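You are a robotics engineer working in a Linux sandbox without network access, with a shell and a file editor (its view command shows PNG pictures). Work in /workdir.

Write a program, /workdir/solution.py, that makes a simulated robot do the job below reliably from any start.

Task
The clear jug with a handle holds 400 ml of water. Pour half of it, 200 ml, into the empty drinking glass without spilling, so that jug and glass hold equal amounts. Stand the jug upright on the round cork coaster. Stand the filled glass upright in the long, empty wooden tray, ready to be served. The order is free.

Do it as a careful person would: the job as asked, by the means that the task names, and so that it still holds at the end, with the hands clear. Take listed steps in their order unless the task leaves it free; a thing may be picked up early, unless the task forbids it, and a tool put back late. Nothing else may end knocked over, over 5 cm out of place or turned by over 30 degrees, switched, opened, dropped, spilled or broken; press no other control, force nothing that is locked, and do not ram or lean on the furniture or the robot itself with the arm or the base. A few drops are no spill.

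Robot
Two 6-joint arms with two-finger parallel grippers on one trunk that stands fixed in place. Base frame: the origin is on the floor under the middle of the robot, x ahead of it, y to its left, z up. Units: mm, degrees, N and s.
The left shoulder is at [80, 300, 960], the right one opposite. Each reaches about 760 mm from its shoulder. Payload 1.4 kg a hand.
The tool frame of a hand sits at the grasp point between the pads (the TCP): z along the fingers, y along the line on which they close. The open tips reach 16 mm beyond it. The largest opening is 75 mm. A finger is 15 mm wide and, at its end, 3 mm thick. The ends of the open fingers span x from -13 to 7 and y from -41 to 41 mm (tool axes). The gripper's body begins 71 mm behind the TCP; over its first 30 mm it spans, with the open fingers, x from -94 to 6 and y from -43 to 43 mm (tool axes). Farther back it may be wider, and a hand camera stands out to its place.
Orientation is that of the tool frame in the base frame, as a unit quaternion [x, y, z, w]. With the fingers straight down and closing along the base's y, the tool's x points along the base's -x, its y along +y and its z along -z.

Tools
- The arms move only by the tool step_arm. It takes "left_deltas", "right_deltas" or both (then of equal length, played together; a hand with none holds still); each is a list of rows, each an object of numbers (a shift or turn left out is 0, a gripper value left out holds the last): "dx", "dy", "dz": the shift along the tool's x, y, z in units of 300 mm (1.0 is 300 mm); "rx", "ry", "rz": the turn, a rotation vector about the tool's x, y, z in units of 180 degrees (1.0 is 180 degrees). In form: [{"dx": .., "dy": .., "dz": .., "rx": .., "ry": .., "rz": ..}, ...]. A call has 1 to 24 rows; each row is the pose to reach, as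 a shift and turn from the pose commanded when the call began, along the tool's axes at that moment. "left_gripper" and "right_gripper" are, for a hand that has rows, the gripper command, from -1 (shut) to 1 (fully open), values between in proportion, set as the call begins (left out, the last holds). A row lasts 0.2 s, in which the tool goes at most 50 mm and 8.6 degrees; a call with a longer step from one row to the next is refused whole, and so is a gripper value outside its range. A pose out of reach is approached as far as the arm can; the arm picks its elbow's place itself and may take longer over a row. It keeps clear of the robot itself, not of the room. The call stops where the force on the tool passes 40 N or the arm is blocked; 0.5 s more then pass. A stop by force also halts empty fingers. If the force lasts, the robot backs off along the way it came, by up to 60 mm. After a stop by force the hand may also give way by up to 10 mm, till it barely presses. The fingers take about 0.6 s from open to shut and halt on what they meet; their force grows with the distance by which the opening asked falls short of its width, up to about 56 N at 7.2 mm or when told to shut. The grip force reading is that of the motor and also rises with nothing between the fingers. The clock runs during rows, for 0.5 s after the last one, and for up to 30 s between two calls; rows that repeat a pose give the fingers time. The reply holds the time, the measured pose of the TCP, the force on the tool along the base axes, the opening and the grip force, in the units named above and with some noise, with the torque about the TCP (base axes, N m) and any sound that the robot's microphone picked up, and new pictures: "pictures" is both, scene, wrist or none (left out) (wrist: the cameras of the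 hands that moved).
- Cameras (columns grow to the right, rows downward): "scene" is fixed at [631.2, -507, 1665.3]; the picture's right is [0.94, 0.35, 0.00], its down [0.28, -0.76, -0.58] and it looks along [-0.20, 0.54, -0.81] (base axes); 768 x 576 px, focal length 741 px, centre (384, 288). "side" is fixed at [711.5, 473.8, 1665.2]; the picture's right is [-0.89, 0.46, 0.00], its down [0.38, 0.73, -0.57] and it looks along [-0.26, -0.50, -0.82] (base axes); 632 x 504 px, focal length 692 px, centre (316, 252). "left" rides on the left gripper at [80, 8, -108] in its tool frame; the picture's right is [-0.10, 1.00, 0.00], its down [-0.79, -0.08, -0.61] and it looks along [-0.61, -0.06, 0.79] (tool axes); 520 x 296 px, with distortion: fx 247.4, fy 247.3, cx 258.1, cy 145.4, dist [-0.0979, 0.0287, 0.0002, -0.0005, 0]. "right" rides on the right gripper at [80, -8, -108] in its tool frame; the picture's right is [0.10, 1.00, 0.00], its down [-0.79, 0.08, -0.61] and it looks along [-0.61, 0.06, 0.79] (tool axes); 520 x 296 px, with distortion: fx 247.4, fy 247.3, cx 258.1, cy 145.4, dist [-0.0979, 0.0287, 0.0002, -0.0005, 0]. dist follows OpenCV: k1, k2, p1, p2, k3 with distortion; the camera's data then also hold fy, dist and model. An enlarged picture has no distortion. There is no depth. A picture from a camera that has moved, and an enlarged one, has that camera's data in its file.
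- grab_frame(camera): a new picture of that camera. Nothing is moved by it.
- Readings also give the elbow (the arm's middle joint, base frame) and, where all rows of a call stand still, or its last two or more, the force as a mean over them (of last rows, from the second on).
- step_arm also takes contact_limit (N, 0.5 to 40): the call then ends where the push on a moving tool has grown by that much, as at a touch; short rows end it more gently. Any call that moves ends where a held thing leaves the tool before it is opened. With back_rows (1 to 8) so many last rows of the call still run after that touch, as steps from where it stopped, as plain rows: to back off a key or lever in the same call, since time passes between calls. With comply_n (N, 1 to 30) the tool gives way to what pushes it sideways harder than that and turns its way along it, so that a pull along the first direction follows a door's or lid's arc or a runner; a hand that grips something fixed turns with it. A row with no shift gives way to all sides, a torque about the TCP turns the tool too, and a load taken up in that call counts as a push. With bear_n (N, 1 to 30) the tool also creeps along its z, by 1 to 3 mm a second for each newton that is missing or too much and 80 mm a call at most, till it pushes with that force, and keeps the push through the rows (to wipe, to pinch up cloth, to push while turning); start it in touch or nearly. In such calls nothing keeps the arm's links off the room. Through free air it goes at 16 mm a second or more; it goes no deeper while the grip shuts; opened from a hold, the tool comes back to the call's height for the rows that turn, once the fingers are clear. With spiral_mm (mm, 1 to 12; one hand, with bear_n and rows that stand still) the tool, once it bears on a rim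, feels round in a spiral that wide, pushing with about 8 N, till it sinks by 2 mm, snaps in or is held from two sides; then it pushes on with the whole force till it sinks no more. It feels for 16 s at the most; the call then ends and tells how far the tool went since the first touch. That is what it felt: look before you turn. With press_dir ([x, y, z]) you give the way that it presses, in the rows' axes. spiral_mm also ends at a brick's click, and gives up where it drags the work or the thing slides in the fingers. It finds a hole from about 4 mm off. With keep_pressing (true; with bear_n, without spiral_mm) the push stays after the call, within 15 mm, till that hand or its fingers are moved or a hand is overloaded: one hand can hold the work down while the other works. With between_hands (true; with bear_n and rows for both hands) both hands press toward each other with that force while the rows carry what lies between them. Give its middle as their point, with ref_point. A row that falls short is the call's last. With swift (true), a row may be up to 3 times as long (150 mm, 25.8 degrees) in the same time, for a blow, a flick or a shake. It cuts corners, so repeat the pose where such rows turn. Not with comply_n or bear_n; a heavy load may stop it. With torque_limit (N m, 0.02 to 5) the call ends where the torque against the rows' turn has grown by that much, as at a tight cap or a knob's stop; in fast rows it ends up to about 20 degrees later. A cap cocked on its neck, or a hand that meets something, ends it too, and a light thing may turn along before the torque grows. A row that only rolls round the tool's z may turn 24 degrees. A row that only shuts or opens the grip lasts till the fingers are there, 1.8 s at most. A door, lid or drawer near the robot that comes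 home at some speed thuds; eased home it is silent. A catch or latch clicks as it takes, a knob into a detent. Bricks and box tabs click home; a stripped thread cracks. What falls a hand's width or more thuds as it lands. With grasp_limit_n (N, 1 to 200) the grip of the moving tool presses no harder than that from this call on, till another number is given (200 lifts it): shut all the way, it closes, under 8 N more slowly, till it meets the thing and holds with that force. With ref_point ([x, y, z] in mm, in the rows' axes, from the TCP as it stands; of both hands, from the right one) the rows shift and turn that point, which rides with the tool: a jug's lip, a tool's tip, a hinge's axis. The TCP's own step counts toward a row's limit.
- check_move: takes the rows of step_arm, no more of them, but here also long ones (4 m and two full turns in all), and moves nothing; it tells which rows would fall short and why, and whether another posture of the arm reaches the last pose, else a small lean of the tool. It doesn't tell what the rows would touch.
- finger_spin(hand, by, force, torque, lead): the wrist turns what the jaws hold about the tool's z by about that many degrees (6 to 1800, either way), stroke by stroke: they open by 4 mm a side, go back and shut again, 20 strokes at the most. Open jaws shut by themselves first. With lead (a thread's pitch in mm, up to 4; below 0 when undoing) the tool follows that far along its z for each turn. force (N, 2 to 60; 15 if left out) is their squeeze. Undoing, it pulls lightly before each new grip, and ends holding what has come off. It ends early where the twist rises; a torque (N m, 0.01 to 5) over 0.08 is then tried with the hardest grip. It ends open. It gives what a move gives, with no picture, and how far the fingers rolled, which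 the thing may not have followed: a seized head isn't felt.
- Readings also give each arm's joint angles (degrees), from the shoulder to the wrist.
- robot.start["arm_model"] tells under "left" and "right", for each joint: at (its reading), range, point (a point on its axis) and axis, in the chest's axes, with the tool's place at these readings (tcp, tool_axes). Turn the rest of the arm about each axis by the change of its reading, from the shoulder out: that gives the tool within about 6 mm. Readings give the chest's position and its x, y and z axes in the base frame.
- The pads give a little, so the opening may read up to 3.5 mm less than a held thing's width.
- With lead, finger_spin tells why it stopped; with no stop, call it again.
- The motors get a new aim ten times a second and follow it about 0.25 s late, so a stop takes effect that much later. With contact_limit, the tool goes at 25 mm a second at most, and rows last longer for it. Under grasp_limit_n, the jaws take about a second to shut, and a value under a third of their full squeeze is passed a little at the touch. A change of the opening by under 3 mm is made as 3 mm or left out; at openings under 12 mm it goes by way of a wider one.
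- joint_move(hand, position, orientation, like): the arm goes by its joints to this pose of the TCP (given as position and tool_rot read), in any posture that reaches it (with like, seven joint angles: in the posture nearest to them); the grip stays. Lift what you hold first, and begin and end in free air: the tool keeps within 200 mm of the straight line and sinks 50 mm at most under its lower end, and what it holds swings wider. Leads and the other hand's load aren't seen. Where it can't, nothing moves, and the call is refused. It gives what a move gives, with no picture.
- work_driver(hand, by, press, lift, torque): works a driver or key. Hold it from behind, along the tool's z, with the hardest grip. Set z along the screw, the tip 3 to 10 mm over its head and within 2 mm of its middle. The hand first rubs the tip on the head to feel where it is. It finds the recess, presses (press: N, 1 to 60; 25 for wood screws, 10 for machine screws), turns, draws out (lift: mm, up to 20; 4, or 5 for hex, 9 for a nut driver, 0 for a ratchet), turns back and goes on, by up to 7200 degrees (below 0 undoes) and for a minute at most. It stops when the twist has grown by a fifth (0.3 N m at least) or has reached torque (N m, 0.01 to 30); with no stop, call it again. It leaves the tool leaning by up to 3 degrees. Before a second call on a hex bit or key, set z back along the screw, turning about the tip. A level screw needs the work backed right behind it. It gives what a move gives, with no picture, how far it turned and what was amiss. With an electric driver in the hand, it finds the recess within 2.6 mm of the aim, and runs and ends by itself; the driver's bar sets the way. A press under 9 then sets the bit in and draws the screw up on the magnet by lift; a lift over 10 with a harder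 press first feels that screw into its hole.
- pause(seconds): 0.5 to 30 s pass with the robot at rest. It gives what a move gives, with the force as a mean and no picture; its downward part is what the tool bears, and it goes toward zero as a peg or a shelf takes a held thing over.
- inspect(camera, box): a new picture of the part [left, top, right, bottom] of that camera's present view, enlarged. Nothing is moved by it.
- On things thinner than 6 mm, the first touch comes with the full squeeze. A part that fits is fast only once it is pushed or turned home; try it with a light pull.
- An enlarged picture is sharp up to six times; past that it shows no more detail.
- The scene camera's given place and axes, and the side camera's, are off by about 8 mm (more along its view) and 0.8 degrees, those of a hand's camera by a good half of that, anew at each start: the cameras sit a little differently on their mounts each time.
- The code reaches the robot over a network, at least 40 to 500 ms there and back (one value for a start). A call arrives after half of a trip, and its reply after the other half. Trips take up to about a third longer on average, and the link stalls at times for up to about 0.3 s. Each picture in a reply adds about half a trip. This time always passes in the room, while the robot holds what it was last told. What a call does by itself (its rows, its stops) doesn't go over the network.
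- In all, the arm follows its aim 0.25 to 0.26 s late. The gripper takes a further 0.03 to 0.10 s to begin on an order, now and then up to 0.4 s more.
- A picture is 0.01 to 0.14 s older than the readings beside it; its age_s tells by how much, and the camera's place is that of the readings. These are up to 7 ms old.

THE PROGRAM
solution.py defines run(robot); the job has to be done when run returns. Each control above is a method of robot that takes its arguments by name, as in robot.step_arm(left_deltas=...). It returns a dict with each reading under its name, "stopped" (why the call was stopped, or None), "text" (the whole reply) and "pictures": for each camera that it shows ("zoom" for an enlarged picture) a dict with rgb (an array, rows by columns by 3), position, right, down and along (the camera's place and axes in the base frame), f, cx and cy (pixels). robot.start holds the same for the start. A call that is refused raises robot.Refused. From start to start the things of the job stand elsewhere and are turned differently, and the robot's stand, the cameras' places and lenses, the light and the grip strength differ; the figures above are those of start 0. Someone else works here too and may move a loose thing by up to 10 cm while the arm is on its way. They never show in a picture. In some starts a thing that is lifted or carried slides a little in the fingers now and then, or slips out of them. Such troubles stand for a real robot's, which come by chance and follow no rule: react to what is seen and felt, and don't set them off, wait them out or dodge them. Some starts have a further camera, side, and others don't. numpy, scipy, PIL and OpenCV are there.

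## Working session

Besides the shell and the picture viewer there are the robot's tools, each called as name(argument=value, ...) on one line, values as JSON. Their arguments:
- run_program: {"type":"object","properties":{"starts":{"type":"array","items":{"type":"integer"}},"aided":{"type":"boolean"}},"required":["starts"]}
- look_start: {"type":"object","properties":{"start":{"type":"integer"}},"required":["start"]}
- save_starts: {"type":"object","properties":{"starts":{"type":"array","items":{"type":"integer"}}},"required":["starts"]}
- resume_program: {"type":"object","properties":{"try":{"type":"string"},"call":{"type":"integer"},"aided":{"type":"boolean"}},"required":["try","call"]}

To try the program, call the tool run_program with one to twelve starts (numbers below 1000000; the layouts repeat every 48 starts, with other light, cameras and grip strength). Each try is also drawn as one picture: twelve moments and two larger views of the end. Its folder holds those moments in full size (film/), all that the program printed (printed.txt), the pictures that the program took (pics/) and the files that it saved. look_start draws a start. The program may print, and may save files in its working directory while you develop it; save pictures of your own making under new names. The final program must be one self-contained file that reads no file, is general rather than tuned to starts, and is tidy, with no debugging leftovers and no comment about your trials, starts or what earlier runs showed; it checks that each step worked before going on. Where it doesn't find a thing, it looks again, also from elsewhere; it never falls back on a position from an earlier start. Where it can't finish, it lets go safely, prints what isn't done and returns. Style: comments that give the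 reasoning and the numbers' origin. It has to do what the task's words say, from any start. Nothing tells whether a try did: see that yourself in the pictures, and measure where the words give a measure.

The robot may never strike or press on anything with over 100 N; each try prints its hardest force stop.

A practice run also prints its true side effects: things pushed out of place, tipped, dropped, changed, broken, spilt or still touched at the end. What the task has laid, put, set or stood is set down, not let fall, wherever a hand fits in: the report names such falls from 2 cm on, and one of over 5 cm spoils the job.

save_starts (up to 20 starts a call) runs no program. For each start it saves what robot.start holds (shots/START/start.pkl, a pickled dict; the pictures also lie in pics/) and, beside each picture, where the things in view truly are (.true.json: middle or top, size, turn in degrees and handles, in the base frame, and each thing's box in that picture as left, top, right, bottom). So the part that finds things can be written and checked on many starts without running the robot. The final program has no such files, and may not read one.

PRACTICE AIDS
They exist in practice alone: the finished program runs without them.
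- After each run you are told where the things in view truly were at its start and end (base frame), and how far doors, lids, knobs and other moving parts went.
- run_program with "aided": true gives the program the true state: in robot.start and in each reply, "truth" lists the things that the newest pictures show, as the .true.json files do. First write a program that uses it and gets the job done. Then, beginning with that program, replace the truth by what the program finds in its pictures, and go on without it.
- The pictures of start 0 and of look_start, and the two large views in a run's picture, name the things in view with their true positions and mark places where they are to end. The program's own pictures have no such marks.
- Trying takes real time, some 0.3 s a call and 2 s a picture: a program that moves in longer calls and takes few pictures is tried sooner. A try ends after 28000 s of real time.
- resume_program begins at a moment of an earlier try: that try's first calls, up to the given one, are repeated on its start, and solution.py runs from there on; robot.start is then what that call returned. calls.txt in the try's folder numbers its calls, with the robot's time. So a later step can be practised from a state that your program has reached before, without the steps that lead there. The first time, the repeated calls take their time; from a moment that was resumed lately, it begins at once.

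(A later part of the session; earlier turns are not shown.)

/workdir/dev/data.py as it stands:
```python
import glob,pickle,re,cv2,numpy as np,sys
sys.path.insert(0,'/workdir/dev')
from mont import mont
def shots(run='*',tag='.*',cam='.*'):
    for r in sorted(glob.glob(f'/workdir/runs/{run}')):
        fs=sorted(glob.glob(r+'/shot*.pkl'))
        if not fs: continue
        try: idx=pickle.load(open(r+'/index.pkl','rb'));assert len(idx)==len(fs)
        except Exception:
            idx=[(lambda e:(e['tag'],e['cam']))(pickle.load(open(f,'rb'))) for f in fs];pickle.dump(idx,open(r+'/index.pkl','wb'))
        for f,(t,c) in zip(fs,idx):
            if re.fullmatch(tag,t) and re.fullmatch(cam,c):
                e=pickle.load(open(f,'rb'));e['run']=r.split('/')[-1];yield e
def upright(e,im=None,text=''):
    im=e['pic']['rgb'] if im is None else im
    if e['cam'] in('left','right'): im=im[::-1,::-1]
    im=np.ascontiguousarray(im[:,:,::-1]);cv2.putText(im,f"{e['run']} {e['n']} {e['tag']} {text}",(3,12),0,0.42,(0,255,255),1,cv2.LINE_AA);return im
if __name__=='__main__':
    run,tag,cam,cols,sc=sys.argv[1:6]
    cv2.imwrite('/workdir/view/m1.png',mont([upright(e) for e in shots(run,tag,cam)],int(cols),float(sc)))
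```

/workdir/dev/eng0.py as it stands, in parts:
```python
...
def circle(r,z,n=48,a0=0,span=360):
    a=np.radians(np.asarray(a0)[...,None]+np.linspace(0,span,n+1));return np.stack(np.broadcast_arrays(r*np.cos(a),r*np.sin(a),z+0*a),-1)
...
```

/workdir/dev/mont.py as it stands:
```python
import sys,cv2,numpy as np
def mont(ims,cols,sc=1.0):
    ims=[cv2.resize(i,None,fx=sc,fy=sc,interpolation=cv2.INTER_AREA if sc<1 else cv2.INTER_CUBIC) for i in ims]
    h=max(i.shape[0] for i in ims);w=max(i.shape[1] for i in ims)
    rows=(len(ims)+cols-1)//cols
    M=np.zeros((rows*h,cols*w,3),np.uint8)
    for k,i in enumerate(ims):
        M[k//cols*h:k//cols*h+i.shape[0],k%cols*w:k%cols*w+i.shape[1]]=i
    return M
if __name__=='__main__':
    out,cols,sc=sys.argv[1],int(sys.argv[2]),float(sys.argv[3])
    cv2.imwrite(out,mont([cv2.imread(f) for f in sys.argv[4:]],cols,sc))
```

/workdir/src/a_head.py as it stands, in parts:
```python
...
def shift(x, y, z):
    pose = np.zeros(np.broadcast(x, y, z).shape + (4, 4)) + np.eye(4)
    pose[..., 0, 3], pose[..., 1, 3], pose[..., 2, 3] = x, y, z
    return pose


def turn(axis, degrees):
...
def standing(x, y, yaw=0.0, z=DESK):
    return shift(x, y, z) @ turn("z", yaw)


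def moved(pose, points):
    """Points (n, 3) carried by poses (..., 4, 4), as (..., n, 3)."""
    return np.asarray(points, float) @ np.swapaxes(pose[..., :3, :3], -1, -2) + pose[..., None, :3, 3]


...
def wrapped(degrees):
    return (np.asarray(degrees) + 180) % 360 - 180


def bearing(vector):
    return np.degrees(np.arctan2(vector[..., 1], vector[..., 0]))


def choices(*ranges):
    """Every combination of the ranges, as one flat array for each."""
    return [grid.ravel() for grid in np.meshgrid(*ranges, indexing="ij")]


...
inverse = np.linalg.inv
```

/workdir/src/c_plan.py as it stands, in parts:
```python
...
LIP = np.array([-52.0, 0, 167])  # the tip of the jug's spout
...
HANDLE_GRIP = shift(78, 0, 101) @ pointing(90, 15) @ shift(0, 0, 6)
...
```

```bash
cd /workdir; cat > src/d_sight.py <<'E'


# ---------------------------------------------------------------- what the things look like
# Clear glass has no colour to go by, only fine lines: rims, outlines, the edge of the water.
# Each thing is a set of such lines, measured off enlarged pictures, in its own frame.

HEIGHTS = {"jug": 167, "glass": 92, "coaster": 6, "tray": 40}
WALLS = {"jug": ([0, 20, 40, 65, 90, 115, 140, 167], [43.8, 45.5, 46.9, 46.2, 43, 40, 38, 40.3]),
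         "glass": ([0, 92], [35.2, 39.8])}  # heights, and the outer radius at each
HANDLE = np.array([[54, 0, 148], [68, 0, 143], [76.5, 0, 135], [82, 0, 120], [81, 0, 98], [74.5, 0, 79.5],
                   [67, 0, 61], [53.5, 0, 50]])  # its middle line
# The edge of a finger as its own camera sees it; y counts outward from the pad.
FINGER = np.array([[-39.1, 0.7, -29.9], [-6.5, -0.4, 13.4], [7.1, 1.2, 19.5], [5.7, 7.5, -8.4],
                   [8.6, 22.5, -52.2], [7.7, 23.5, -59.5]])


def dense(corners, steps):
    corners = np.asarray(corners, float)
    marks = np.linspace(0, len(corners) - 1, steps * (len(corners) - 1) + 1)
    return np.stack([np.interp(marks, np.arange(len(corners)), column) for column in corners.T], -1)


def round_points(radius, degrees, z):
    angle = np.radians(degrees)
    return np.stack(np.broadcast_arrays(radius * np.cos(angle), radius * np.sin(angle), z), -1)


def flared(radius, degrees, z):
    """Points on the jug's wall, which the spout draws out by 11 mm at the rim."""
    spout = 11 * np.exp(-(wrapped(degrees - 180) / 22) ** 2) * np.clip((z - 136) / 31, 0, 1)
    return round_points(radius + spout, degrees, z)


def outline(name, eye, fine):
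    """The lines that a thing shows to an eye at this place in its frame; fine sets their steps."""
    toward = bearing(eye)[..., None]
    around = np.linspace(0, 360, 24 * fine + 1)
    front = toward + np.linspace(-60, 60, 5 * fine + 1)
    if name == "coaster":
        return [round_points(49.5, around, 6), round_points(50, front, 0)]
    if name == "tray":
        corners = np.array([[1, 1, 1], [-1, 1, 1], [-1, -1, 1], [1, -1, 1], [1, 1, 1]])
        return [dense(corners * size, 4 * fine) for size in ([125, 65, 40], [121, 61, 40], [125, 65, 0])]
    z = np.linspace(5, HEIGHTS[name] - 5, (12 if name == "jug" else 7) * fine)
    radius = np.interp(z, *WALLS[name])
    # The outline of a turned shape lies where the line of sight grazes it.
    graze = (radius + np.gradient(radius, z) * (eye[..., 2:] - z)) / np.hypot(eye[..., :1], eye[..., 1:2])
    graze = np.degrees(np.arccos(graze.clip(-1, 1)))
    foot = round_points(WALLS[name][1][0], front, 0.5)
    if name == "glass":
        return [round_points(38.4, around, 91.3), round_points(33, around[::2], 10), foot,
                round_points(radius, toward - graze, z), round_points(radius, toward + graze, z)]
    bar, half = dense(HANDLE, fine), np.array([6, 7.6, 6])
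    aside = np.cross(np.gradient(bar, axis=0), bar - eye[..., None, :]) * half
    aside *= half / np.linalg.norm(aside, axis=-1, keepdims=True)
    return [flared(39, around, 167), foot, bar + aside, bar - aside,
            flared(radius, toward - graze, z), flared(radius, toward + graze, z)]


def climb(rate, mean, spread, rounds=7, count=140):
    """Seeks the peak of rate: draws trials, then draws anew like the best of them, and so on.

    Gives the best trial, its rating, and the spread that is left.
    """
    random = np.random.default_rng(0)
    best = mean = np.asarray(mean, float)
    spread = np.diag(spread) if np.ndim(spread) == 1 else spread
    for _ in range(rounds):
        trials = np.vstack([best, mean + random.standard_normal((count, len(mean))) @ spread])
        ratings = rate(trials)
        top = trials[np.argsort(-ratings)[:count // 8]]
        scatter = 0.6 * (top - mean).T @ (top - mean) / len(top) + 0.4 * spread.T @ spread
        best, mean, spread = top[0], top.mean(0), np.linalg.cholesky(scatter + 1e-9 * np.eye(len(mean))).T
    return best, ratings.max(), spread


def nudged(pose, pivot, changes):
    """A pose shifted and turned (mm and a rotation vector, base axes) about a point."""
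    change = shift(*(pivot + changes[..., :3]).T)
    change[..., :3, :3] = Rotation.from_rotvec(changes[..., 3:], degrees=True).as_matrix()
    return change @ shift(*-pivot) @ pose


class View:
    """A picture with its camera, in which things are found by laying their outlines over it."""

    def __init__(self, picture, offset=0.0):
        self.rgb = picture["rgb"].astype(np.float32)
        self.camera = shift(*(picture["position"] + offset))
        self.camera[:3, :3] = np.c_[picture["right"], picture["down"], picture["along"]]
        self.focus, self.centre = picture["f"], np.array([picture["cx"], picture["cy"]]) - 0.5
        self.free = np.ones(self.rgb.shape[:2], np.uint8)  # not behind the camera's own fingers
        self.fields = {}

    def pixels(self, poses, points):
        local = moved(inverse(self.camera) @ poses, points)
        return (self.centre + self.focus * local[..., :2] / local[..., 2:].clip(1)).astype(np.float32)

    def eye(self, poses):
        return moved(inverse(poses), self.camera[None, :3, 3])[..., 0, :]

    def scale(self, point):
        """Pixels for a mm at a point."""
        return self.focus / np.linalg.norm(point - self.camera[:3, 3])

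    def field(self, blur):
        """For each pixel, how clearly a line runs there and which way, blurred by so many pixels.

        The strength is taken against the neighbourhood and the grain, so that a faint line counts
        like a bold one in any light. The way is kept as twice and four times the angle: then light
        on dark is the same as dark on light, and lines that run across cancel out.
        """
        blur = round(2 * blur) / 2
        if not self.fields:
            grey = cv2.GaussianBlur(self.rgb.mean(2), None, 1)
            way = cv2.Scharr(grey, -1, 0, 1) - 1j * cv2.Scharr(grey, -1, 1, 0)
            power = abs(way) ** 2 + 1e-6
            grain = 6 * np.median(power) + 1
            clear = self.free * power / np.sqrt((cv2.GaussianBlur(power, None, 2.5) + grain) * (power + grain))
            twice = way ** 2 / power
            self.fields[0] = (np.dstack([twice, twice ** 2]) * clear[..., None] / 2).astype(np.complex64).view(np.float32)
        if blur not in self.fields:
            self.fields[blur] = cv2.GaussianBlur(self.fields[0], None, blur)
        return self.fields[blur]

    @staticmethod
    def sample(image, pixels):
        rows = pixels.reshape(-1, *pixels.shape[-2:])
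        values = [cv2.remap(image, part, None, cv2.INTER_LINEAR) for part in np.array_split(rows, len(rows) // 30000 + 1)]
        return np.concatenate(values).reshape(pixels.shape[:-1] + image.shape[2:])

    def match(self, poses, lines, blur):
        """How well the picture bears out these lines at each pose: about 0 for none, 1 for all."""
        marks = []
        for line in lines:
            pixels = self.pixels(poses, line)
            way = np.diff(pixels, axis=-2).view(np.complex64)[..., 0]
            twice = way.conj() ** 2 / (abs(way) ** 2 + 1e-9)
            seen = self.sample(self.field(blur), (pixels[..., 1:, :] + pixels[..., :-1, :]) / 2).view(np.complex64)
            marks.append((seen[..., 0] * twice + seen[..., 1] * twice ** 2).real)
        return np.concatenate(marks, -1).mean(-1)

    def wooden(self, poses, name):
        """The share of the coaster's or tray's top that has the warm colour of wood and cork."""
        x, y = choices(np.linspace(-1, 1, 5), (-1, 0, 1))
        points = np.c_[x, y, 0 * x + 1] * ([110, 52, 35] if name == "tray" else [30, 30, 6])
        red, green, blue = np.moveaxis(self.sample(self.rgb, self.pixels(poses, points)), -1, 0)
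        return ((red > 1.25 * blue + 8) & (red > 1.03 * green) & (red < 1.7 * green)).mean(-1)

    def rate(self, name, poses, blur, fine=1):
        rating = self.match(poses, outline(name, self.eye(poses), fine), blur)
        return rating * self.wooden(poses, name) if name in ("coaster", "tray") else rating
E
cat > dev/ev.py <<'E'
import sys,time,json;sys.path.insert(0,'/workdir/dev')
from data import *
for f in('a_head','b_arm','c_plan','d_sight'): exec(open(f'/workdir/src/{f}.py').read())
np.set_printoptions(precision=2,suppress=True,linewidth=190,legacy='1.25')
NAMES={'jug':'water jug','glass':'tumbler','coaster':'coaster','tray':'string tray'}
def truepose(truth,name):
    for t in truth:
        if t['name']==NAMES[name] and 'centre' in t:
            c=t['centre'];P=standing(c[0],c[1],t['yaw'],c[2]-{'jug':84,'glass':46,'coaster':3,'tray':20}[name])
            return P@shift(-18,0,0) if name=='jug' else P
def draw(v,pose,parts,im=None,col=(255,0,0),sc=1):
    im=np.ascontiguousarray(v.rgb.astype(np.uint8)) if im is None else im
    for p in parts:
        for q in v.pixels(pose,p): 
            if abs(q).max()<1e4: cv2.circle(im,tuple(np.rint(((q+.5)*sc-.5)*16).astype(int)),11,col,-1,cv2.LINE_AA,4)
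    return im
def show(v,name,pose,im=None,col=(255,0,0)): return draw(v,pose,outline(name,v.eye(pose),2),im,col)
def startshots(ss=range(36)):
    for s in ss:
        d=pickle.load(open(f'/workdir/shots/{s}/start.pkl','rb'));T=sum((json.load(open(f'/workdir/shots/{s}/pics/000_{c}.true.json'))['things'] for c in d['pictures']),[])
        for c in('scene','side'):
            if c in d['pictures']: yield dict(run=f's{s}',n=0,tag='start',cam=c,pic=d['pictures'][c],truth=T,own=json.load(open(f'/workdir/shots/{s}/pics/000_{c}.true.json'))['things'])
E
cat > dev/ev1.py <<'E'
from ev import *
name=sys.argv[1];out=[]
for e in startshots(range(0,36,int(sys.argv[2]))):
    v=View(e['pic']);T=truepose(e['truth'],name);vis=truepose(e['own'],name) is not None;t=time.time()
    step=8 if name=='tray' else 5
    x,y,yaw=choices(np.arange(240,880,step),np.arange(-430,320,step),np.arange(0,180,6) if name=='tray' else [0])
    P=standing(x,y,yaw);s=v.scale(np.array([500,0,750]))
    if name in('tray','coaster'): P=P[v.wooden(P,name)>0.45]
    if not len(P): print(e['run'],e['cam'],'none',vis);continue
    r=v.rate(name,P,0.5*step*s);c=[]
    for k in range(6):
        i=r.argmax();p=P[i];r0=r[i];r[np.linalg.norm(P[:,:2,3]-p[:2,3],axis=1)<20]=-9
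        if name=='jug': Q=p@turn('z',np.arange(0,360,10));p=Q[v.rate(name,Q,0.5*step*s,2).argmax()]
        sd=np.array([4,4,3,.3,.3,5 if name=='jug' else 2 if name=='tray' else .01]);pv=p[:3,3]+[0,0,HEIGHTS[name]/2]
        f=lambda X,b:v.rate(name,nudged(p,pv,X),b,2)-0.003*((X[:,2:5]/[8,.8,.8])**2).sum(1)
        X,_,A=climb(lambda X:f(X,1.5),np.zeros(6),sd,4,80);X,val,A=climb(lambda X:f(X,.5),X,A,4,80);q=nudged(p,pv,X);c.append((val,np.linalg.norm(q[:2,3]-T[:2,3]),k,wrapped(bearing(q[:3,0])-bearing(T[:3,0])),q[:2,3]))
    good=max([a for a in c if a[1]<40],default=(0,0,9,0),key=lambda a:a[0]);bad=max([a for a in c if a[1]>=40],default=(0,0,0,0,0),key=lambda a:a[0])
    print(e['run'],e['cam'],'vis' if vis else 'HID','true %.2f d%.0f k%d yaw%.0f'%good[:4],'false %.2f'%bad[0],np.round(bad[4]),'t%.1f'%(time.time()-t),'<<<' if bad[0]>good[0] else '')
E
cd dev; (python3 ev1.py glass 2 > /tmp/a.txt &  python3 ev1.py jug 2 > /tmp/b.txt; wait); paste /tmp/a.txt /tmp/b.txt
```

```text
s0 scene vis true 0.48 d15 k0 yaw140 false 0.34 [ 552. -194.] t0.3 	s0 scene vis true 0.55 d12 k0 yaw1 false 0.42 [ 417. -130.] t0.4 
s0 side vis true 0.61 d4 k0 yaw140 false 0.46 [ 538. -164.] t0.2 	s0 side vis true 0.73 d6 k0 yaw0 false 0.40 [410.  65.] t0.2 
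s2 scene vis true 0.55 d9 k0 yaw-120 false 0.33 [ 529. -212.] t0.2 	s2 scene vis true 0.48 d11 k2 yaw1 false 0.39 [ 448. -198.] t0.3 
s2 side vis true 0.60 d6 k0 yaw-120 false 0.41 [ 513. -171.] t0.2 	s2 side vis true 0.66 d9 k0 yaw-0 false 0.42 [371. -31.] t0.3 
s4 scene vis true 0.54 d17 k0 yaw179 false 0.35 [ 311. -184.] t0.2 	s4 scene vis true 0.45 d18 k1 yaw1 false 0.44 [522. -71.] t0.3 
s4 side vis true 0.74 d9 k0 yaw179 false 0.49 [ 654. -243.] t0.2 	s4 side vis true 0.71 d8 k0 yaw-1 false 0.40 [498.  89.] t0.3 
s6 scene vis true 0.31 d15 k0 yaw-127 false 0.30 [ 565. -196.] t0.2 	s6 scene vis true 0.38 d12 k1 yaw-1 false 0.39 [ 513. -263.] t0.3 <<<
s6 side vis true 0.46 d11 k5 yaw-127 false 0.51 [ 391. -130.] t0.2 <<<	s6 side vis true 0.52 d10 k0 yaw-2 false 0.44 [ 404. -130.] t0.3 
s8 scene vis true 0.00 d0 k9 yaw0 false 0.27 [ 493. -268.] t0.2 <<<	s8 scene vis true 0.42 d8 k0 yaw-3 false 0.28 [837. 232.] t0.2 
s8 side vis true 0.38 d8 k3 yaw-78 false 0.56 [ 375. -340.] t0.2 <<<	s8 side vis true 0.67 d6 k0 yaw-1 false 0.46 [ 415. -210.] t0.3 
s10 scene vis true 0.36 d8 k1 yaw131 false 0.35 [583. -48.] t0.2 	s10 scene vis true 0.46 d4 k1 yaw-1 false 0.44 [ 569. -190.] t0.3 
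s10 side vis true 0.43 d9 k0 yaw131 false 0.41 [570. -36.] t0.2 	s10 side vis true 0.85 d4 k0 yaw1 false 0.30 [334. 164.] t0.3 
s12 scene vis true 0.53 d17 k0 yaw-2 false 0.43 [ 474. -290.] t0.2 	s12 scene vis true 0.56 d23 k0 yaw3 false 0.34 [ 312. -124.] t0.3 
s12 side vis true 0.42 d8 k0 yaw-2 false 0.36 [687. 282.] t0.2 	s12 side vis true 0.43 d8 k1 yaw2 false 0.39 [ 415. -328.] t0.3 
s14 scene vis true 0.43 d8 k0 yaw36 false 0.30 [547. -97.] t0.2 	s14 scene vis true 0.60 d10 k0 yaw-3 false 0.32 [ 492. -233.] t0.3 
s14 side vis true 0.68 d10 k0 yaw36 false 0.39 [545. -62.] t0.2 	s14 side vis true 0.74 d17 k0 yaw-0 false 0.41 [527. -34.] t0.3 
s16 scene vis true 0.00 d0 k9 yaw0 false 0.46 [ 478. -100.] t0.2 <<<	s16 scene vis true 0.69 d11 k0 yaw1 false 0.49 [407. -41.] t0.3 
s16 side vis true 0.46 d13 k0 yaw9 false 0.30 [ 478. -117.] t0.2 	s16 side vis true 0.45 d11 k2 yaw1 false 0.38 [ 406. -191.] t0.3 
s18 scene vis true 0.54 d7 k0 yaw-73 false 0.48 [409. 189.] t0.2 	s18 scene vis true 0.63 d0 k0 yaw145 false 0.42 [461. -11.] t0.3 
s18 side vis true 0.40 d9 k0 yaw-73 false 0.26 [346. -98.] t0.2 	s18 side vis true 0.45 d4 k0 yaw1 false 0.31 [661. -78.] t0.3 
s20 scene vis true 0.55 d4 k0 yaw-129 false 0.31 [ 550. -150.] t0.2 	s20 scene vis true 0.42 d11 k1 yaw-3 false 0.47 [ 460. -167.] t0.2 <<<
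s20 side vis true 0.39 d11 k1 yaw-129 false 0.47 [ 545. -132.] t0.2 <<<	s20 side vis true 0.68 d11 k0 yaw0 false 0.41 [486.  12.] t0.3 
s22 scene vis true 0.40 d11 k0 yaw26 false 0.37 [ 656. -189.] t0.2 	s22 scene vis true 0.48 d13 k1 yaw2 false 0.44 [ 442. -158.] t0.3 
s22 side vis true 0.00 d0 k9 yaw0 false 0.47 [ 655. -169.] t0.2 <<<	s22 side vis true 0.59 d5 k0 yaw0 false 0.36 [359.  -1.] t0.3 
s24 scene vis true 0.55 d2 k0 yaw104 false 0.43 [ 517. -275.] t0.2 	s24 scene vis true 0.63 d7 k0 yaw-6 false 0.44 [ 456. -210.] t0.3 
s24 side vis true 0.49 d13 k1 yaw104 false 0.47 [ 509. -269.] t0.2 	s24 side vis true 0.48 d13 k0 yaw-7 false 0.40 [ 319. -115.] t0.2 
s26 scene vis true 0.61 d13 k0 yaw164 false 0.38 [ 552. -167.] t0.3 	s26 scene vis true 0.66 d15 k0 yaw-1 false 0.38 [ 591. -138.] t0.3 
s26 side vis true 0.42 d6 k0 yaw164 false 0.31 [ 268. -218.] t0.2 	s26 side vis true 0.00 d0 k9 yaw0 false 0.33 [531. 179.] t0.2 <<<
s28 scene vis true 0.35 d2 k1 yaw-121 false 0.31 [ 618. -265.] t0.2 	s28 scene vis true 0.53 d5 k0 yaw-2 false 0.45 [ 506. -251.] t0.3 
s28 side vis true 0.66 d3 k0 yaw-121 false 0.58 [628.  67.] t0.2 	s28 side vis true 0.69 d6 k0 yaw-1 false 0.36 [246. 172.] t0.2 
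s30 scene vis true 0.54 d7 k0 yaw132 false 0.41 [ 469. -242.] t0.2 	s30 scene vis true 0.63 d13 k0 yaw-166 false 0.45 [475. -84.] t0.3 
s30 side vis true 0.42 d14 k1 yaw132 false 0.52 [ 444. -225.] t0.2 <<<	s30 side vis true 0.65 d15 k0 yaw-3 false 0.39 [351.  -6.] t0.2 
s32 scene vis true 0.40 d4 k3 yaw130 false 0.54 [ 275. -173.] t0.2 <<<	s32 scene vis true 0.68 d6 k0 yaw-3 false 0.51 [ 286. -170.] t0.2 
s32 side vis true 0.58 d21 k0 yaw130 false 0.49 [ 442. -121.] t0.2 	s32 side vis true 0.55 d23 k0 yaw-2 false 0.64 [603.  42.] t0.3 <<<
s34 scene vis true 0.62 d10 k0 yaw9 false 0.28 [ 497. -185.] t0.2 	s34 scene vis true 0.53 d15 k0 yaw1 false 0.51 [ 539. -210.] t0.3 
s34 side vis true 0.78 d4 k4 yaw9 false 0.39 [ 594. -159.] t0.2 	s34 side vis true 0.79 d20 k0 yaw-1 false 0.40 [546.  17.] t0.3 
```

```bash
cd /workdir; python3 - <<'E'
s=open('src/d_sight.py').read()
s=s.replace("""            marks.append((seen[..., 0] * twice + seen[..., 1] * twice ** 2).real)
        return np.concatenate(marks, -1).mean(-1)
""","""            marks.append((seen[..., 0] * twice + seen[..., 1] * twice ** 2).real.mean(-1))
        # The root favours a pose that explains all lines fairly over one that explains a few well.
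        roots = np.sqrt(np.clip(marks, -0.1, None) + 0.15)
        return np.average(roots, 0, [line.shape[-2] for line in lines]) ** 2 - 0.15
""")
s+='''
    def fit(self, name, guess, shifts, turns, anchor=None):
        """The pose near a guess that the picture bears out best, and how well.

        shifts and turns tell by how much the guess is typically off along and about the base's
        axes, where the turns are about the point anchor.
        """
        middle = moved(guess, [[0, 0, HEIGHTS[name] / 2]])[0]
        anchor = middle if anchor is None else anchor
        doubt, scale = np.r_[shifts, turns], self.scale(middle)

        def rate(poses, blur, fine):
            change = poses @ inverse(guess)
            change = np.c_[moved(change, [anchor])[:, 0] - anchor, Rotation.from_matrix(change[:, :3, :3]).as_rotvec(degrees=True)]
            return self.rate(name, poses, blur * scale, fine) - 0.004 * ((change / doubt) ** 2).sum(-1)

        count = 2000 + int(10 * shifts[0] * shifts[1])
        trials = nudged(guess, anchor, np.random.default_rng(0).standard_normal((count, 6)) * doubt)
        ratings, fits = rate(trials, 2.5, 1), []
        for _ in range(4):
            pose = trials[ratings.argmax()]
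            ratings[np.linalg.norm(trials[:, :3, 3] - pose[:3, 3], axis=1) < 0.7 * min(shifts[0], 15)] = -1
            pivot = middle + pose[:3, 3] - guess[:3, 3]
            change, _, spread = climb(lambda changes: rate(nudged(pose, pivot, changes), 1.5, 1), np.zeros(6),
                                      np.minimum(doubt, [5, 5, 5, 3, 3, 6]))
            change, rating, spread = climb(lambda changes: rate(nudged(pose, pivot, changes), 0.7, 2), change, 1.5 * spread)
            fits.append((nudged(pose, pivot, change), rating))
        return max(fits, key=lambda fit: fit[1])

    def search(self, name, count):
        """The likeliest few places of a thing anywhere on the part of the desk that is in reach."""
        step = 8 if name == "tray" else 5
        poses = standing(*choices(np.arange(220, 880, step), np.arange(-440, 320, step),
                                  np.arange(0, 180, 6) if name == "tray" else [0]))
        middles = self.sample(self.free, self.pixels(poses, [[0, 0, HEIGHTS[name] / 2]]))[:, 0]
        poses = poses[middles > 0]
        if name in ("coaster", "tray") and len(poses):
            poses = poses[self.wooden(poses, name) > 0.45]
        if not len(poses):
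            return []
        blur = 0.5 * step * self.scale(poses[:, :3, 3].mean(0))
        ratings, places = self.rate(name, poses, blur), []
        while len(places) < count and ratings.max() > 0:
            place = poses[ratings.argmax()]
            ratings[np.linalg.norm(poses[:, :2, 3] - place[:2, 3], axis=1) < 25] = 0
            if name == "jug":
                turned = place @ turn("z", np.arange(0, 360, 10))
                place = turned[self.rate(name, turned, blur, 2).argmax()]
            places.append(place)
        return places


def finger_lines(opening):
    edge = dense(FINGER, 8) + [0, opening / 2, 0]
    return [edge, edge * [1, -1, 1]]


def mount_error(view, arm):
    """How far a hand's camera sits from its given place, in the tool frame, told by the open fingers."""
    lines = finger_lines(arm.opening)

    def rate(errors, blur):
        return view.match(arm.pose @ shift(*-errors.T), lines, blur)

    error, _, spread = climb(lambda errors: rate(errors, 2), np.zeros(3), [5, 4, 6])
    error, rating, _ = climb(lambda errors: rate(errors, 0), error, 2 * spread)
    return error, rating


def hide_hand(view, arm):
    """Blanks the camera's own fingers and the rail that they run on."""
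    fingers = [np.vstack([line, [[8, line[-1, 1], -85], [-60, line[0, 1], -65]]]) for line in finger_lines(arm.opening)]
    rail = [[6, -50, -66], [6, 50, -66], [6, 50, -110], [6, -50, -110]]
    for part in (*fingers, rail):
        cv2.fillPoly(view.free, [view.pixels(arm.pose, part).astype(np.int32)], 0)
    view.free = cv2.erode(view.free, np.ones((7, 7), np.uint8))


def levelled(pose, anchor):
    """Stands a pose upright by turning it about a point."""
    axis = np.cross(pose[:3, 2], [0, 0, 1])
    return nudged(pose, anchor, np.r_[0, 0, 0, np.degrees(axis)])
'''
open('src/d_sight.py','w').write(s)
E
cat >> dev/ev.py <<'E'
class FakeArm:
    def __init__(s,e,side=None): side=side or e['cam'];s.pose=e[side];s.opening=e['opening'][side=='right']
_M={}
def mount(e):
    k=(e['run'],e['cam'])
    if k not in _M:
        c=[mount_error(View(f['pic']),FakeArm(f)) for f in shots(e['run'],'.*plain',e['cam']) if FakeArm(f).opening>70][:3];_M[k]=max(c,key=lambda c:c[1])[0]
    return _M[k]
def view_of(e):
    if e['cam'] not in('left','right'): return View(e['pic'])
    a=FakeArm(e);v=View(e['pic'],a.pose[:3,:3]@mount(e));hide_hand(v,a);return v
def tilt_of(p): return np.degrees(p[:2,2])
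E
cat > dev/ev2.py <<'E'
from ev import *
ims=[];rng=np.random.default_rng(1)
for e in shots(sys.argv[1],sys.argv[2],'left|right'):
    name=[k for k in NAMES if k in e['tag']];name=name[0] if name else 'glass' if e['tag'] in('empty','poured') else 'jug'
    T=truepose(e['truth'],name)
    if T is None: print(e['tag'],'no truth');continue
    v=view_of(e);tcp=e[e['cam']][:3,3];R=[];t=time.time()
    for k in range(3):
        G=shift(*rng.normal(0,8,2),0)@T@turn('z',rng.normal(0,4));p,r=v.fit(name,G,(15,15,6),(3,3,6 if name in('jug','tray') else .01),tcp);R.append((p,r))
    t=(time.time()-t)/3;p,r=max(R,key=lambda a:a[1]);q=levelled(p,tcp);D=np.array([levelled(a[0],tcp)[:3,3]-q[:3,3] for a in R])
    print(e['run'][4:],e['tag'].ljust(18),'r',np.array([a[1] for a in R]),'d',(q[:3,3]-T[:3,3]).round(1),'tilt',tilt_of(p).round(1),'yaw',wrapped(bearing(q[:3,0])-bearing(T[:3,0])).round(1),'spread',abs(D).max().round(1),np.ptp([tilt_of(a[0]) for a in R],axis=0).max().round(1),'t%.1f'%t)
    im=show(v,name,p);im[v.free==0]//=2;im[v.free==0]+=np.array([0,0,60],np.uint8);ims.append(upright(e,im))
cv2.imwrite('/workdir/view/m1.png',mont(ims[:20],4,.75))
E
cd dev; python3 ev2.py '022*' 'look \w+|over \w+|look jug handle|before handle plain|empty|look glass served'
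```

```text
start1 look coaster       r [0.85 0.84 0.85] d [-2.6  2.8  2.6] tilt [ 2.4 -1.8] yaw 1.3 spread 0.5 0.3 t0.1
start1 look jug           r [0.73 0.73 0.73] d [-1.1 -3.4 -0.3] tilt [-0.9 -1.9] yaw -1.8 spread 0.2 0.2 t0.2
start1 over jug           r [0.37 0.37 0.36] d [ 2.1 -0.8  0.2] tilt [-0.5 -1.4] yaw 0.2 spread 0.2 0.2 t0.2
start1 look jug handle    r [0.6  0.59 0.58] d [ 0.5 -1.1  1.6] tilt [ 2.3 -1.8] yaw -6.0 spread 0.4 0.2 t0.2
start1 before handle plain r [0.32 0.32 0.32] d [-3.7 -0.2  4.9] tilt [ 2.3 -1.1] yaw -1.6 spread 0.7 0.3 t0.2
start1 empty              r [0.66 0.66 0.66] d [1.4 1.5 0.6] tilt [0.3 2.1] yaw -2.0 spread 0.3 0.1 t0.1
start1 look tray          r [0.7  0.7  0.69] d [ 0.4 -3.   1.9] tilt [-0.9  1.8] yaw 1.8 spread 0.4 0.1 t0.1
start1 look glass         r [0.61 0.61 0.61] d [-1.8  0.3  1.9] tilt [-1.6  2.3] yaw -6.6 spread 0.4 0.2 t0.2
start1 over glass         r [0.3 0.3 0.3] d [ 1.2 -0.4  4.5] tilt [-1.   2.6] yaw -5.9 spread 0.4 0.2 t0.1
start1 look glass served  r [0.57 0.58 0.57] d [ 1.8 -2.1  1.4] tilt [-0.9  1.8] yaw -2.6 spread 4.1 1.7 t0.1
start2 look coaster       r [0.84 0.83 0.82] d [-0.  -1.4 -1.6] tilt [1.4 1.4] yaw -0.4 spread 0.9 0.4 t0.1
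start2 look jug           r [0.58 0.58 0.59] d [ 1.4 -5.6 -5.6] tilt [ 0.6 -1. ] yaw -2.0 spread 0.2 0.0 t0.2
start2 over jug           r [0.43 0.43 0.44] d [-2.4 -2.3 -0.2] tilt [-0.1 -0.9] yaw -3.6 spread 0.6 0.2 t0.2
start2 look jug handle    r [0.5  0.5  0.48] d [ 2.  -2.6  3.3] tilt [3.  2.5] yaw -1.1 spread 6.7 3.6 t0.2
start2 before handle plain r [0.43 0.37 0.37] d [ 4.7  2.1 -4.6] tilt [ 3.  -0.2] yaw 2.4 spread 0.8 0.3 t0.2
start2 empty              r [0.69 0.69 0.7 ] d [-2.6 -2.9  0.1] tilt [-1.   1.3] yaw -0.2 spread 0.2 0.1 t0.2
start2 look tray          r [0.64 0.63 0.64] d [-0.1 -9.8 -0.7] tilt [-1.3 -0.6] yaw -2.0 spread 0.6 0.2 t0.1
start2 look glass         r [0.64 0.64 0.64] d [-4.9 -2.8  1.6] tilt [-2.2 -0.2] yaw -0.9 spread 0.4 0.2 t0.1
start2 over glass         r [0.25 0.25 0.26] d [ 1.6 -2.6  2. ] tilt [-1.7 -0.9] yaw -0.3 spread 0.1 0.1 t0.2
start2 look glass served  r [0.59 0.57 0.57] d [ 0.5 -2.6  0.8] tilt [-0.7 -0.3] yaw 0.7 spread 1.1 0.5 t0.1
start3 look coaster       r [0.82 0.8  0.82] d [-0.1  7.5  4.2] tilt [-0.7 -1. ] yaw -6.2 spread 0.9 0.4 t0.1
start3 look jug           r [0.76 0.76 0.77] d [0.1 1.9 2.4] tilt [-2.5 -0.5] yaw -0.7 spread 0.2 0.1 t0.2
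start3 over jug           r [0.36 0.37 0.37] d [ 0.7 -0.3  2.9] tilt [-2.9 -0.2] yaw -0.7 spread 0.4 0.5 t0.2
start3 look jug handle    r [0.46 0.46 0.46] d [1.  2.7 4.9] tilt [-0.2  1.5] yaw -2.9 spread 0.4 0.1 t0.2
start3 before handle plain r [0.37 0.37 0.37] d [-1.8  0.1  1.4] tilt [-1.6 -0.6] yaw 1.8 spread 0.3 0.2 t0.2
start3 empty              r [0.63 0.62 0.62] d [-1.8  1.2 -2.7] tilt [-0.2  0.9] yaw 2.1 spread 0.8 0.2 t0.1
start3 look tray          r [0.51 0.5  0.5 ] d [-4.1 11.6  8. ] tilt [-2.3  0.1] yaw -2.5 spread 0.7 0.2 t0.1
start3 look glass         r [0.64 0.64 0.63] d [-1.9  9.4  4.2] tilt [-1.8 -1.4] yaw -2.4 spread 0.5 0.4 t0.1
start3 over glass         r [0.34 0.32 0.34] d [8.  6.7 7.1] tilt [ 4.1 -4. ] yaw -3.4 spread 0.3 0.3 t0.1
start3 look glass served  r [0.43 0.42 0.43] d [-1.8 -0.8  6.8] tilt [-2.2 -1.1] yaw -3.7 spread 0.2 0.0 t0.1
start4 look coaster       r [0.82 0.79 0.84] d [-6.3 11.1  8.8] tilt [-2.3 -3.2] yaw -7.1 spread 0.7 0.2 t0.1
start4 look jug           r [0.56 0.55 0.56] d [ 3.5 -4.8  6.3] tilt [-4.  -1.4] yaw -1.3 spread 0.5 0.1 t0.2
start4 over jug           r [0.35 0.36 0.36] d [ 4.5  2.4 10.9] tilt [-3.8 -1.7] yaw -0.5 spread 0.2 0.3 t0.2
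start4 look jug handle    r [0.53 0.53 0.53] d [-1.2  5.1  6.9] tilt [-2.6 -3. ] yaw -3.4 spread 0.1 0.0 t0.2
start4 before handle plain r [0.35 0.35 0.35] d [-12.   -0.7  13.2] tilt [-2.4 -2.2] yaw 1.0 spread 0.2 0.1 t0.1
start4 empty              r [0.66 0.66 0.66] d [9.2 7.4 1.2] tilt [3.7 1.4] yaw -0.1 spread 0.2 0.1 t0.1
start4 look tray          r [0.52 0.53 0.52] d [ 0.8 -0.1  5.2] tilt [1.6 4.4] yaw 5.9 spread 0.5 0.2 t0.1
start4 look glass         r [0.65 0.63 0.64] d [ 5.8 10.3  3.7] tilt [2.2 1.6] yaw -0.1 spread 0.4 0.4 t0.1
start4 over glass         r [0.3  0.26 0.26] d [-5.2  6.   3. ] tilt [5.3 0.2] yaw 0.8 spread 0.4 0.3 t0.2
start4 look glass served  r [0.49 0.5  0.49] d [ 1.7 12.1  4.2] tilt [0.7 4.1] yaw 3.3 spread 0.5 0.2 t0.1
```

View /workdir/view/m1.png

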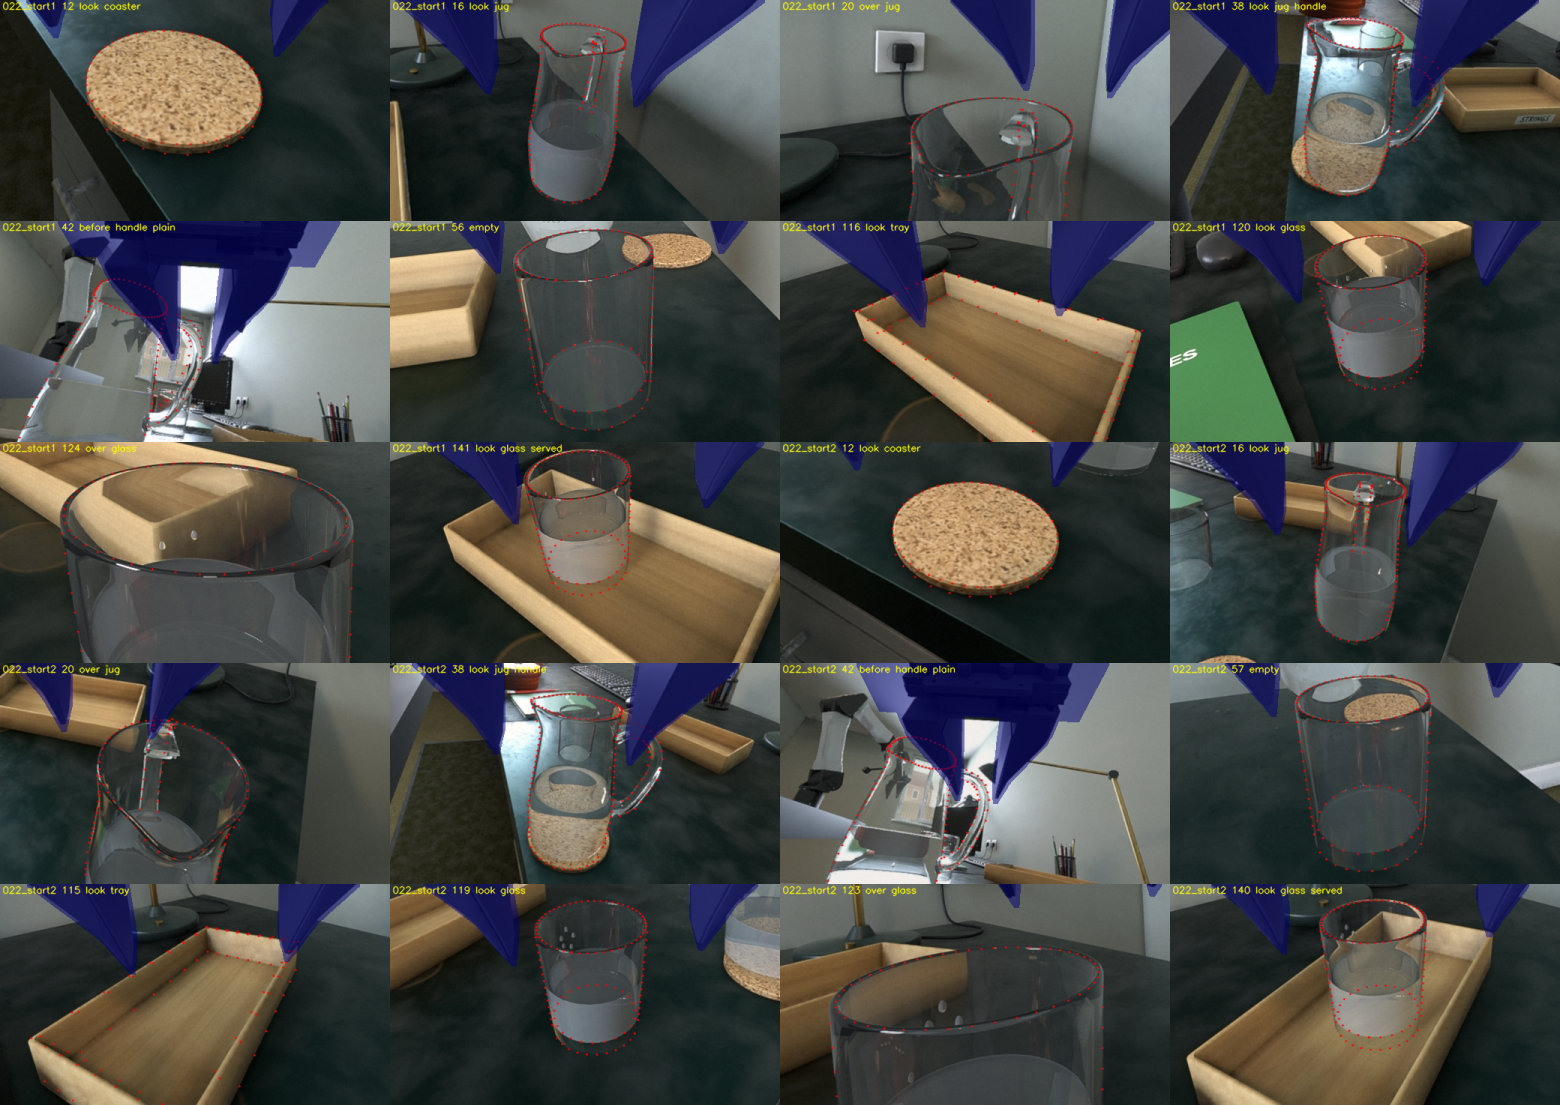

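```bash
cd /workdir; cat > dev/ev3.py <<'E'
from ev import *
ims=[];rng=np.random.default_rng(1)
def tr(e):
    for t in e['truth']:
        if t['name']=='water jug': return t
    return dict(tilt=None,yaw=None)
for run in sorted({e['run'] for e in shots(sys.argv[1],'area')}):
  grip=HANDLE_GRIP
  for e in shots(run,'held lifted|held back|mouth|released','left|right'):
    v=view_of(e);tcp=e['right'][:3,3];R=[]
    if e['cam']=='right':
        for k in range(3):
            G=e['right']@inverse(HANDLE_GRIP);G=nudged(G,tcp,rng.normal(0,1,6));R.append(v.fit('jug',G,(4,4,5),(7,7,6),tcp))
        p,r=max(R,key=lambda a:a[1]);g=inverse(p)@e['right'];d=HANDLE_GRIP@inverse(g)
        if e['tag']=='held lifted': grip=g
        print(run[4:],e['tag'].ljust(12),np.array([a[1] for a in R]),'tcp in jug',g[:3,3].round(1),'rot',Rotation.from_matrix(d[:3,:3]).as_rotvec(degrees=True).round(1),'spread',np.ptp([tilt_of(a[0]) for a in R],axis=0).round(1),'tilt',np.hypot(*tilt_of(p)).round(1),tr(e)['tilt'],'yaw',bearing(p[:3,0]).round(),tr(e)['yaw'])
        im=show(v,'jug',p)
    else:
        gl,rg=v.fit('glass',e['places']['glass'],(15,15,6),(3,3,.01),e['left'][:3,3]);fix=e['places']['glass']@inverse(gl);fix=levelled(gl,e['left'][:3,3]);fix=shift(*(e['places']['glass'][:3,3]-fix[:3,3]))@fix@inverse(gl)
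        G0=inverse(fix)@e['right']@inverse(grip)
        for k in range(3):
            lip=moved(G0,[LIP])[0];G=nudged(G0,lip,rng.normal(0,1,6));R.append(v.fit('jug',G,(13,13,13),(5,5,5),lip))
        p,r=max(R,key=lambda a:a[1]);J=fix@p;hd=bearing(-J[:3,0]+J[:3,2]);F=standing(*e['places']['glass'][:2,3],hd)
        print(run[4:],e['tag'].ljust(12),np.array([a[1] for a in R]),'glass %.2f'%rg,'lip',moved(inverse(F)@J,[LIP])[0].round(1),'off',(moved(p,[LIP])-moved(G0,[LIP]))[0].round(),'spread',np.ptp([moved(a[0],[LIP])[0] for a in R],axis=0).round(1),'tilt',np.degrees(np.arccos(J[2,2])).round(1),tr(e)['tilt'],'read',np.degrees(np.arccos((e['right']@inverse(grip))[2,2])).round(1),'roll',np.degrees(J[2,1]).round(1))
        im=show(v,'glass',gl,show(v,'jug',p),(0,255,0))
    ims.append(upright(e,im))
cv2.imwrite('/workdir/view/m1.png',mont([i for k,i in enumerate(ims) if k%9 in(0,1,4,6,7)][:20],5,.62))
E
cd dev; python3 ev3.py '022*'
```

```text
start1 held lifted  [0.22 0.21 0.23] tcp in jug [ 81.3   4.2 102.1] rot [-3.   1.8 -1. ] spread [1.  1.2] tilt 4.6 5 yaw -14.0 -9.0
start1 mouth        [0.63 0.63 0.63] glass 0.65 lip [-13.3 -14.4 142.9] off [  5.  -8. -20.] spread [0.3 0.6 0.1] tilt 48.0 49 read 41.6 roll -7.1
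start1 mouth        [0.66 0.66 0.67] glass 0.69 lip [-14.  -15.3 131.5] off [  5. -10. -19.] spread [0.4 0.3 0.3] tilt 51.8 53 read 45.9 roll -6.2
start1 mouth        [0.64 0.65 0.65] glass 0.69 lip [-14.6 -16.5 122.2] off [  6. -10. -18.] spread [0.1 0.4 0.4] tilt 55.7 57 read 49.9 roll -5.5
start1 mouth        [0.6 0.6 0.6] glass 0.67 lip [ -7.3 -13.5 110.3] off [  5.  -5. -19.] spread [0.2 1.2 0.3] tilt 60.4 61 read 53.9 roll -5.4
start1 held back    [0.19 0.19 0.2 ] tcp in jug [ 85.6   0.9 101.5] rot [-9.  -0.2 -4.2] spread [1.1 1.8] tilt 11.4 13 yaw -28.0 -20.0
start1 released     [0.15 0.15 0.14] tcp in jug [86.2  7.8 99.6] rot [ 4.3 -1.5  2.1] spread [2.7 0.5] tilt 17.3 9 yaw -21.0 9.0
start2 held lifted  [0.26 0.26 0.26] tcp in jug [ 79.5  -0.4 105.1] rot [-5.7  6.3 -4. ] spread [0.2 0.2] tilt 9.6 6 yaw -29.0 -28.0
start2 mouth        [0.48 0.48 0.48] glass 0.83 lip [-27.   -6.  140.2] off [-11. -12.  -5.] spread [0.4 0.2 0.3] tilt 54.0 52 read 49.5 roll -3.0
start2 mouth        [0.44 0.45 0.45] glass 0.85 lip [-21.4  -9.1 132.1] off [-8. -7. -4.] spread [2.  6.2 0.8] tilt 54.6 55 read 53.4 roll -0.2
start2 mouth        [0.43 0.44 0.44] glass 0.80 lip [-19.6  -3.7 118.9] off [-11.  -4.  -6.] spread [5.  1.9 2.5] tilt 62.0 60 read 57.9 roll -2.7
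start2 held back    [0.26 0.27 0.27] tcp in jug [ 80.    3.  108.9] rot [-3.5  6.8 -7.2] spread [0.3 0.3] tilt 4.8 6 yaw -39.0 -35.0
start2 released     [0.21 0.21 0.2 ] tcp in jug [ 76.   -5.8 107.5] rot [-11.8   2.4  -2.5] spread [0.2 0.3] tilt 14.5 3 yaw -35.0 -30.0
start3 held lifted  [0.35 0.35 0.35] tcp in jug [80.2  2.2 97. ] rot [-0.5  0.3 -1.2] spread [0.1 0.2] tilt 1.7 3 yaw -34.0 -32.0
start3 mouth        [0.7  0.69 0.69] glass 0.63 lip [-17.5  -7.3 130.4] off [ -1.  -9. -18.] spread [0.2 1.  0.2] tilt 49.4 51 read 46.5 roll -1.7
start3 mouth        [0.67 0.68 0.68] glass 0.64 lip [-15.2  -8.  124.7] off [ -2.  -7. -16.] spread [0.2 0.6 0.1] tilt 52.6 55 read 50.2 roll -3.7
start3 mouth        [0.68 0.68 0.68] glass 0.62 lip [ -3.5  -3.6 112.4] off [ -1.   4. -18.] spread [0.2 0.3 0.2] tilt 58.6 59 read 54.0 roll -1.6
start3 mouth        [0.59 0.59 0.59] glass 0.60 lip [-17.2 -13.7  98. ] off [  2. -13. -19.] spread [0.1 0.2 0.1] tilt 71.0 73 read 68.0 roll -1.8
start3 held back    [0.34 0.35 0.35] tcp in jug [80.8  0.5 96.7] rot [-0.3 -0.3 -0.4] spread [0.1 0. ] tilt 2.6 4 yaw -36.0 -35.0
start3 released     [0.3  0.31 0.3 ] tcp in jug [86.1  2.  96.3] rot [ 2.4 -3.9  2.8] spread [0.  0.2] tilt 2.9 0 yaw -32.0 -28.0
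start4 held lifted  [0.26 0.26 0.26] tcp in jug [81.1  1.6 89.8] rot [-2.8 -6.7 -2.8] spread [0.2 0.5] tilt 7.2 12 yaw -32.0 -35.0
start4 mouth        [0.71 0.71 0.71] glass 0.69 lip [ -1.9 -14.3 131.1] off [ 10. -12. -28.] spread [0.2 1.3 0.4] tilt 51.7 52 read 44.1 roll -5.6
start4 mouth        [0.67 0.68 0.67] glass 0.68 lip [ -3.8 -10.5 117.2] off [  7. -12. -29.] spread [2.3 4.1 0.5] tilt 56.7 57 read 48.7 roll -7.7
start4 mouth        [0.67 0.68 0.68] glass 0.67 lip [ -2.6  -7.4 106.1] off [  6. -11. -27.] spread [0.6 0.7 0.2] tilt 60.7 61 read 53.1 roll -7.6
start4 mouth        [0.59 0.59 0.59] glass 0.63 lip [ -9.1 -16.3  93.9] off [ 11. -20. -23.] spread [0.4 1.1 0.3] tilt 73.0 73 read 65.1 roll -4.3
start4 held back    [0.24 0.23 0.24] tcp in jug [77.6  4.6 89.2] rot [-3.8 -9.4 -3.8] spread [5.  4.6] tilt 4.4 9 yaw -98.0 -100.0
start4 released     [0.19 0.19 0.19] tcp in jug [83.   7.7 92.1] rot [  1.4 -14.2   5.8] spread [0.5 0.3] tilt 8.7 0 yaw -88.0 -79.0
```

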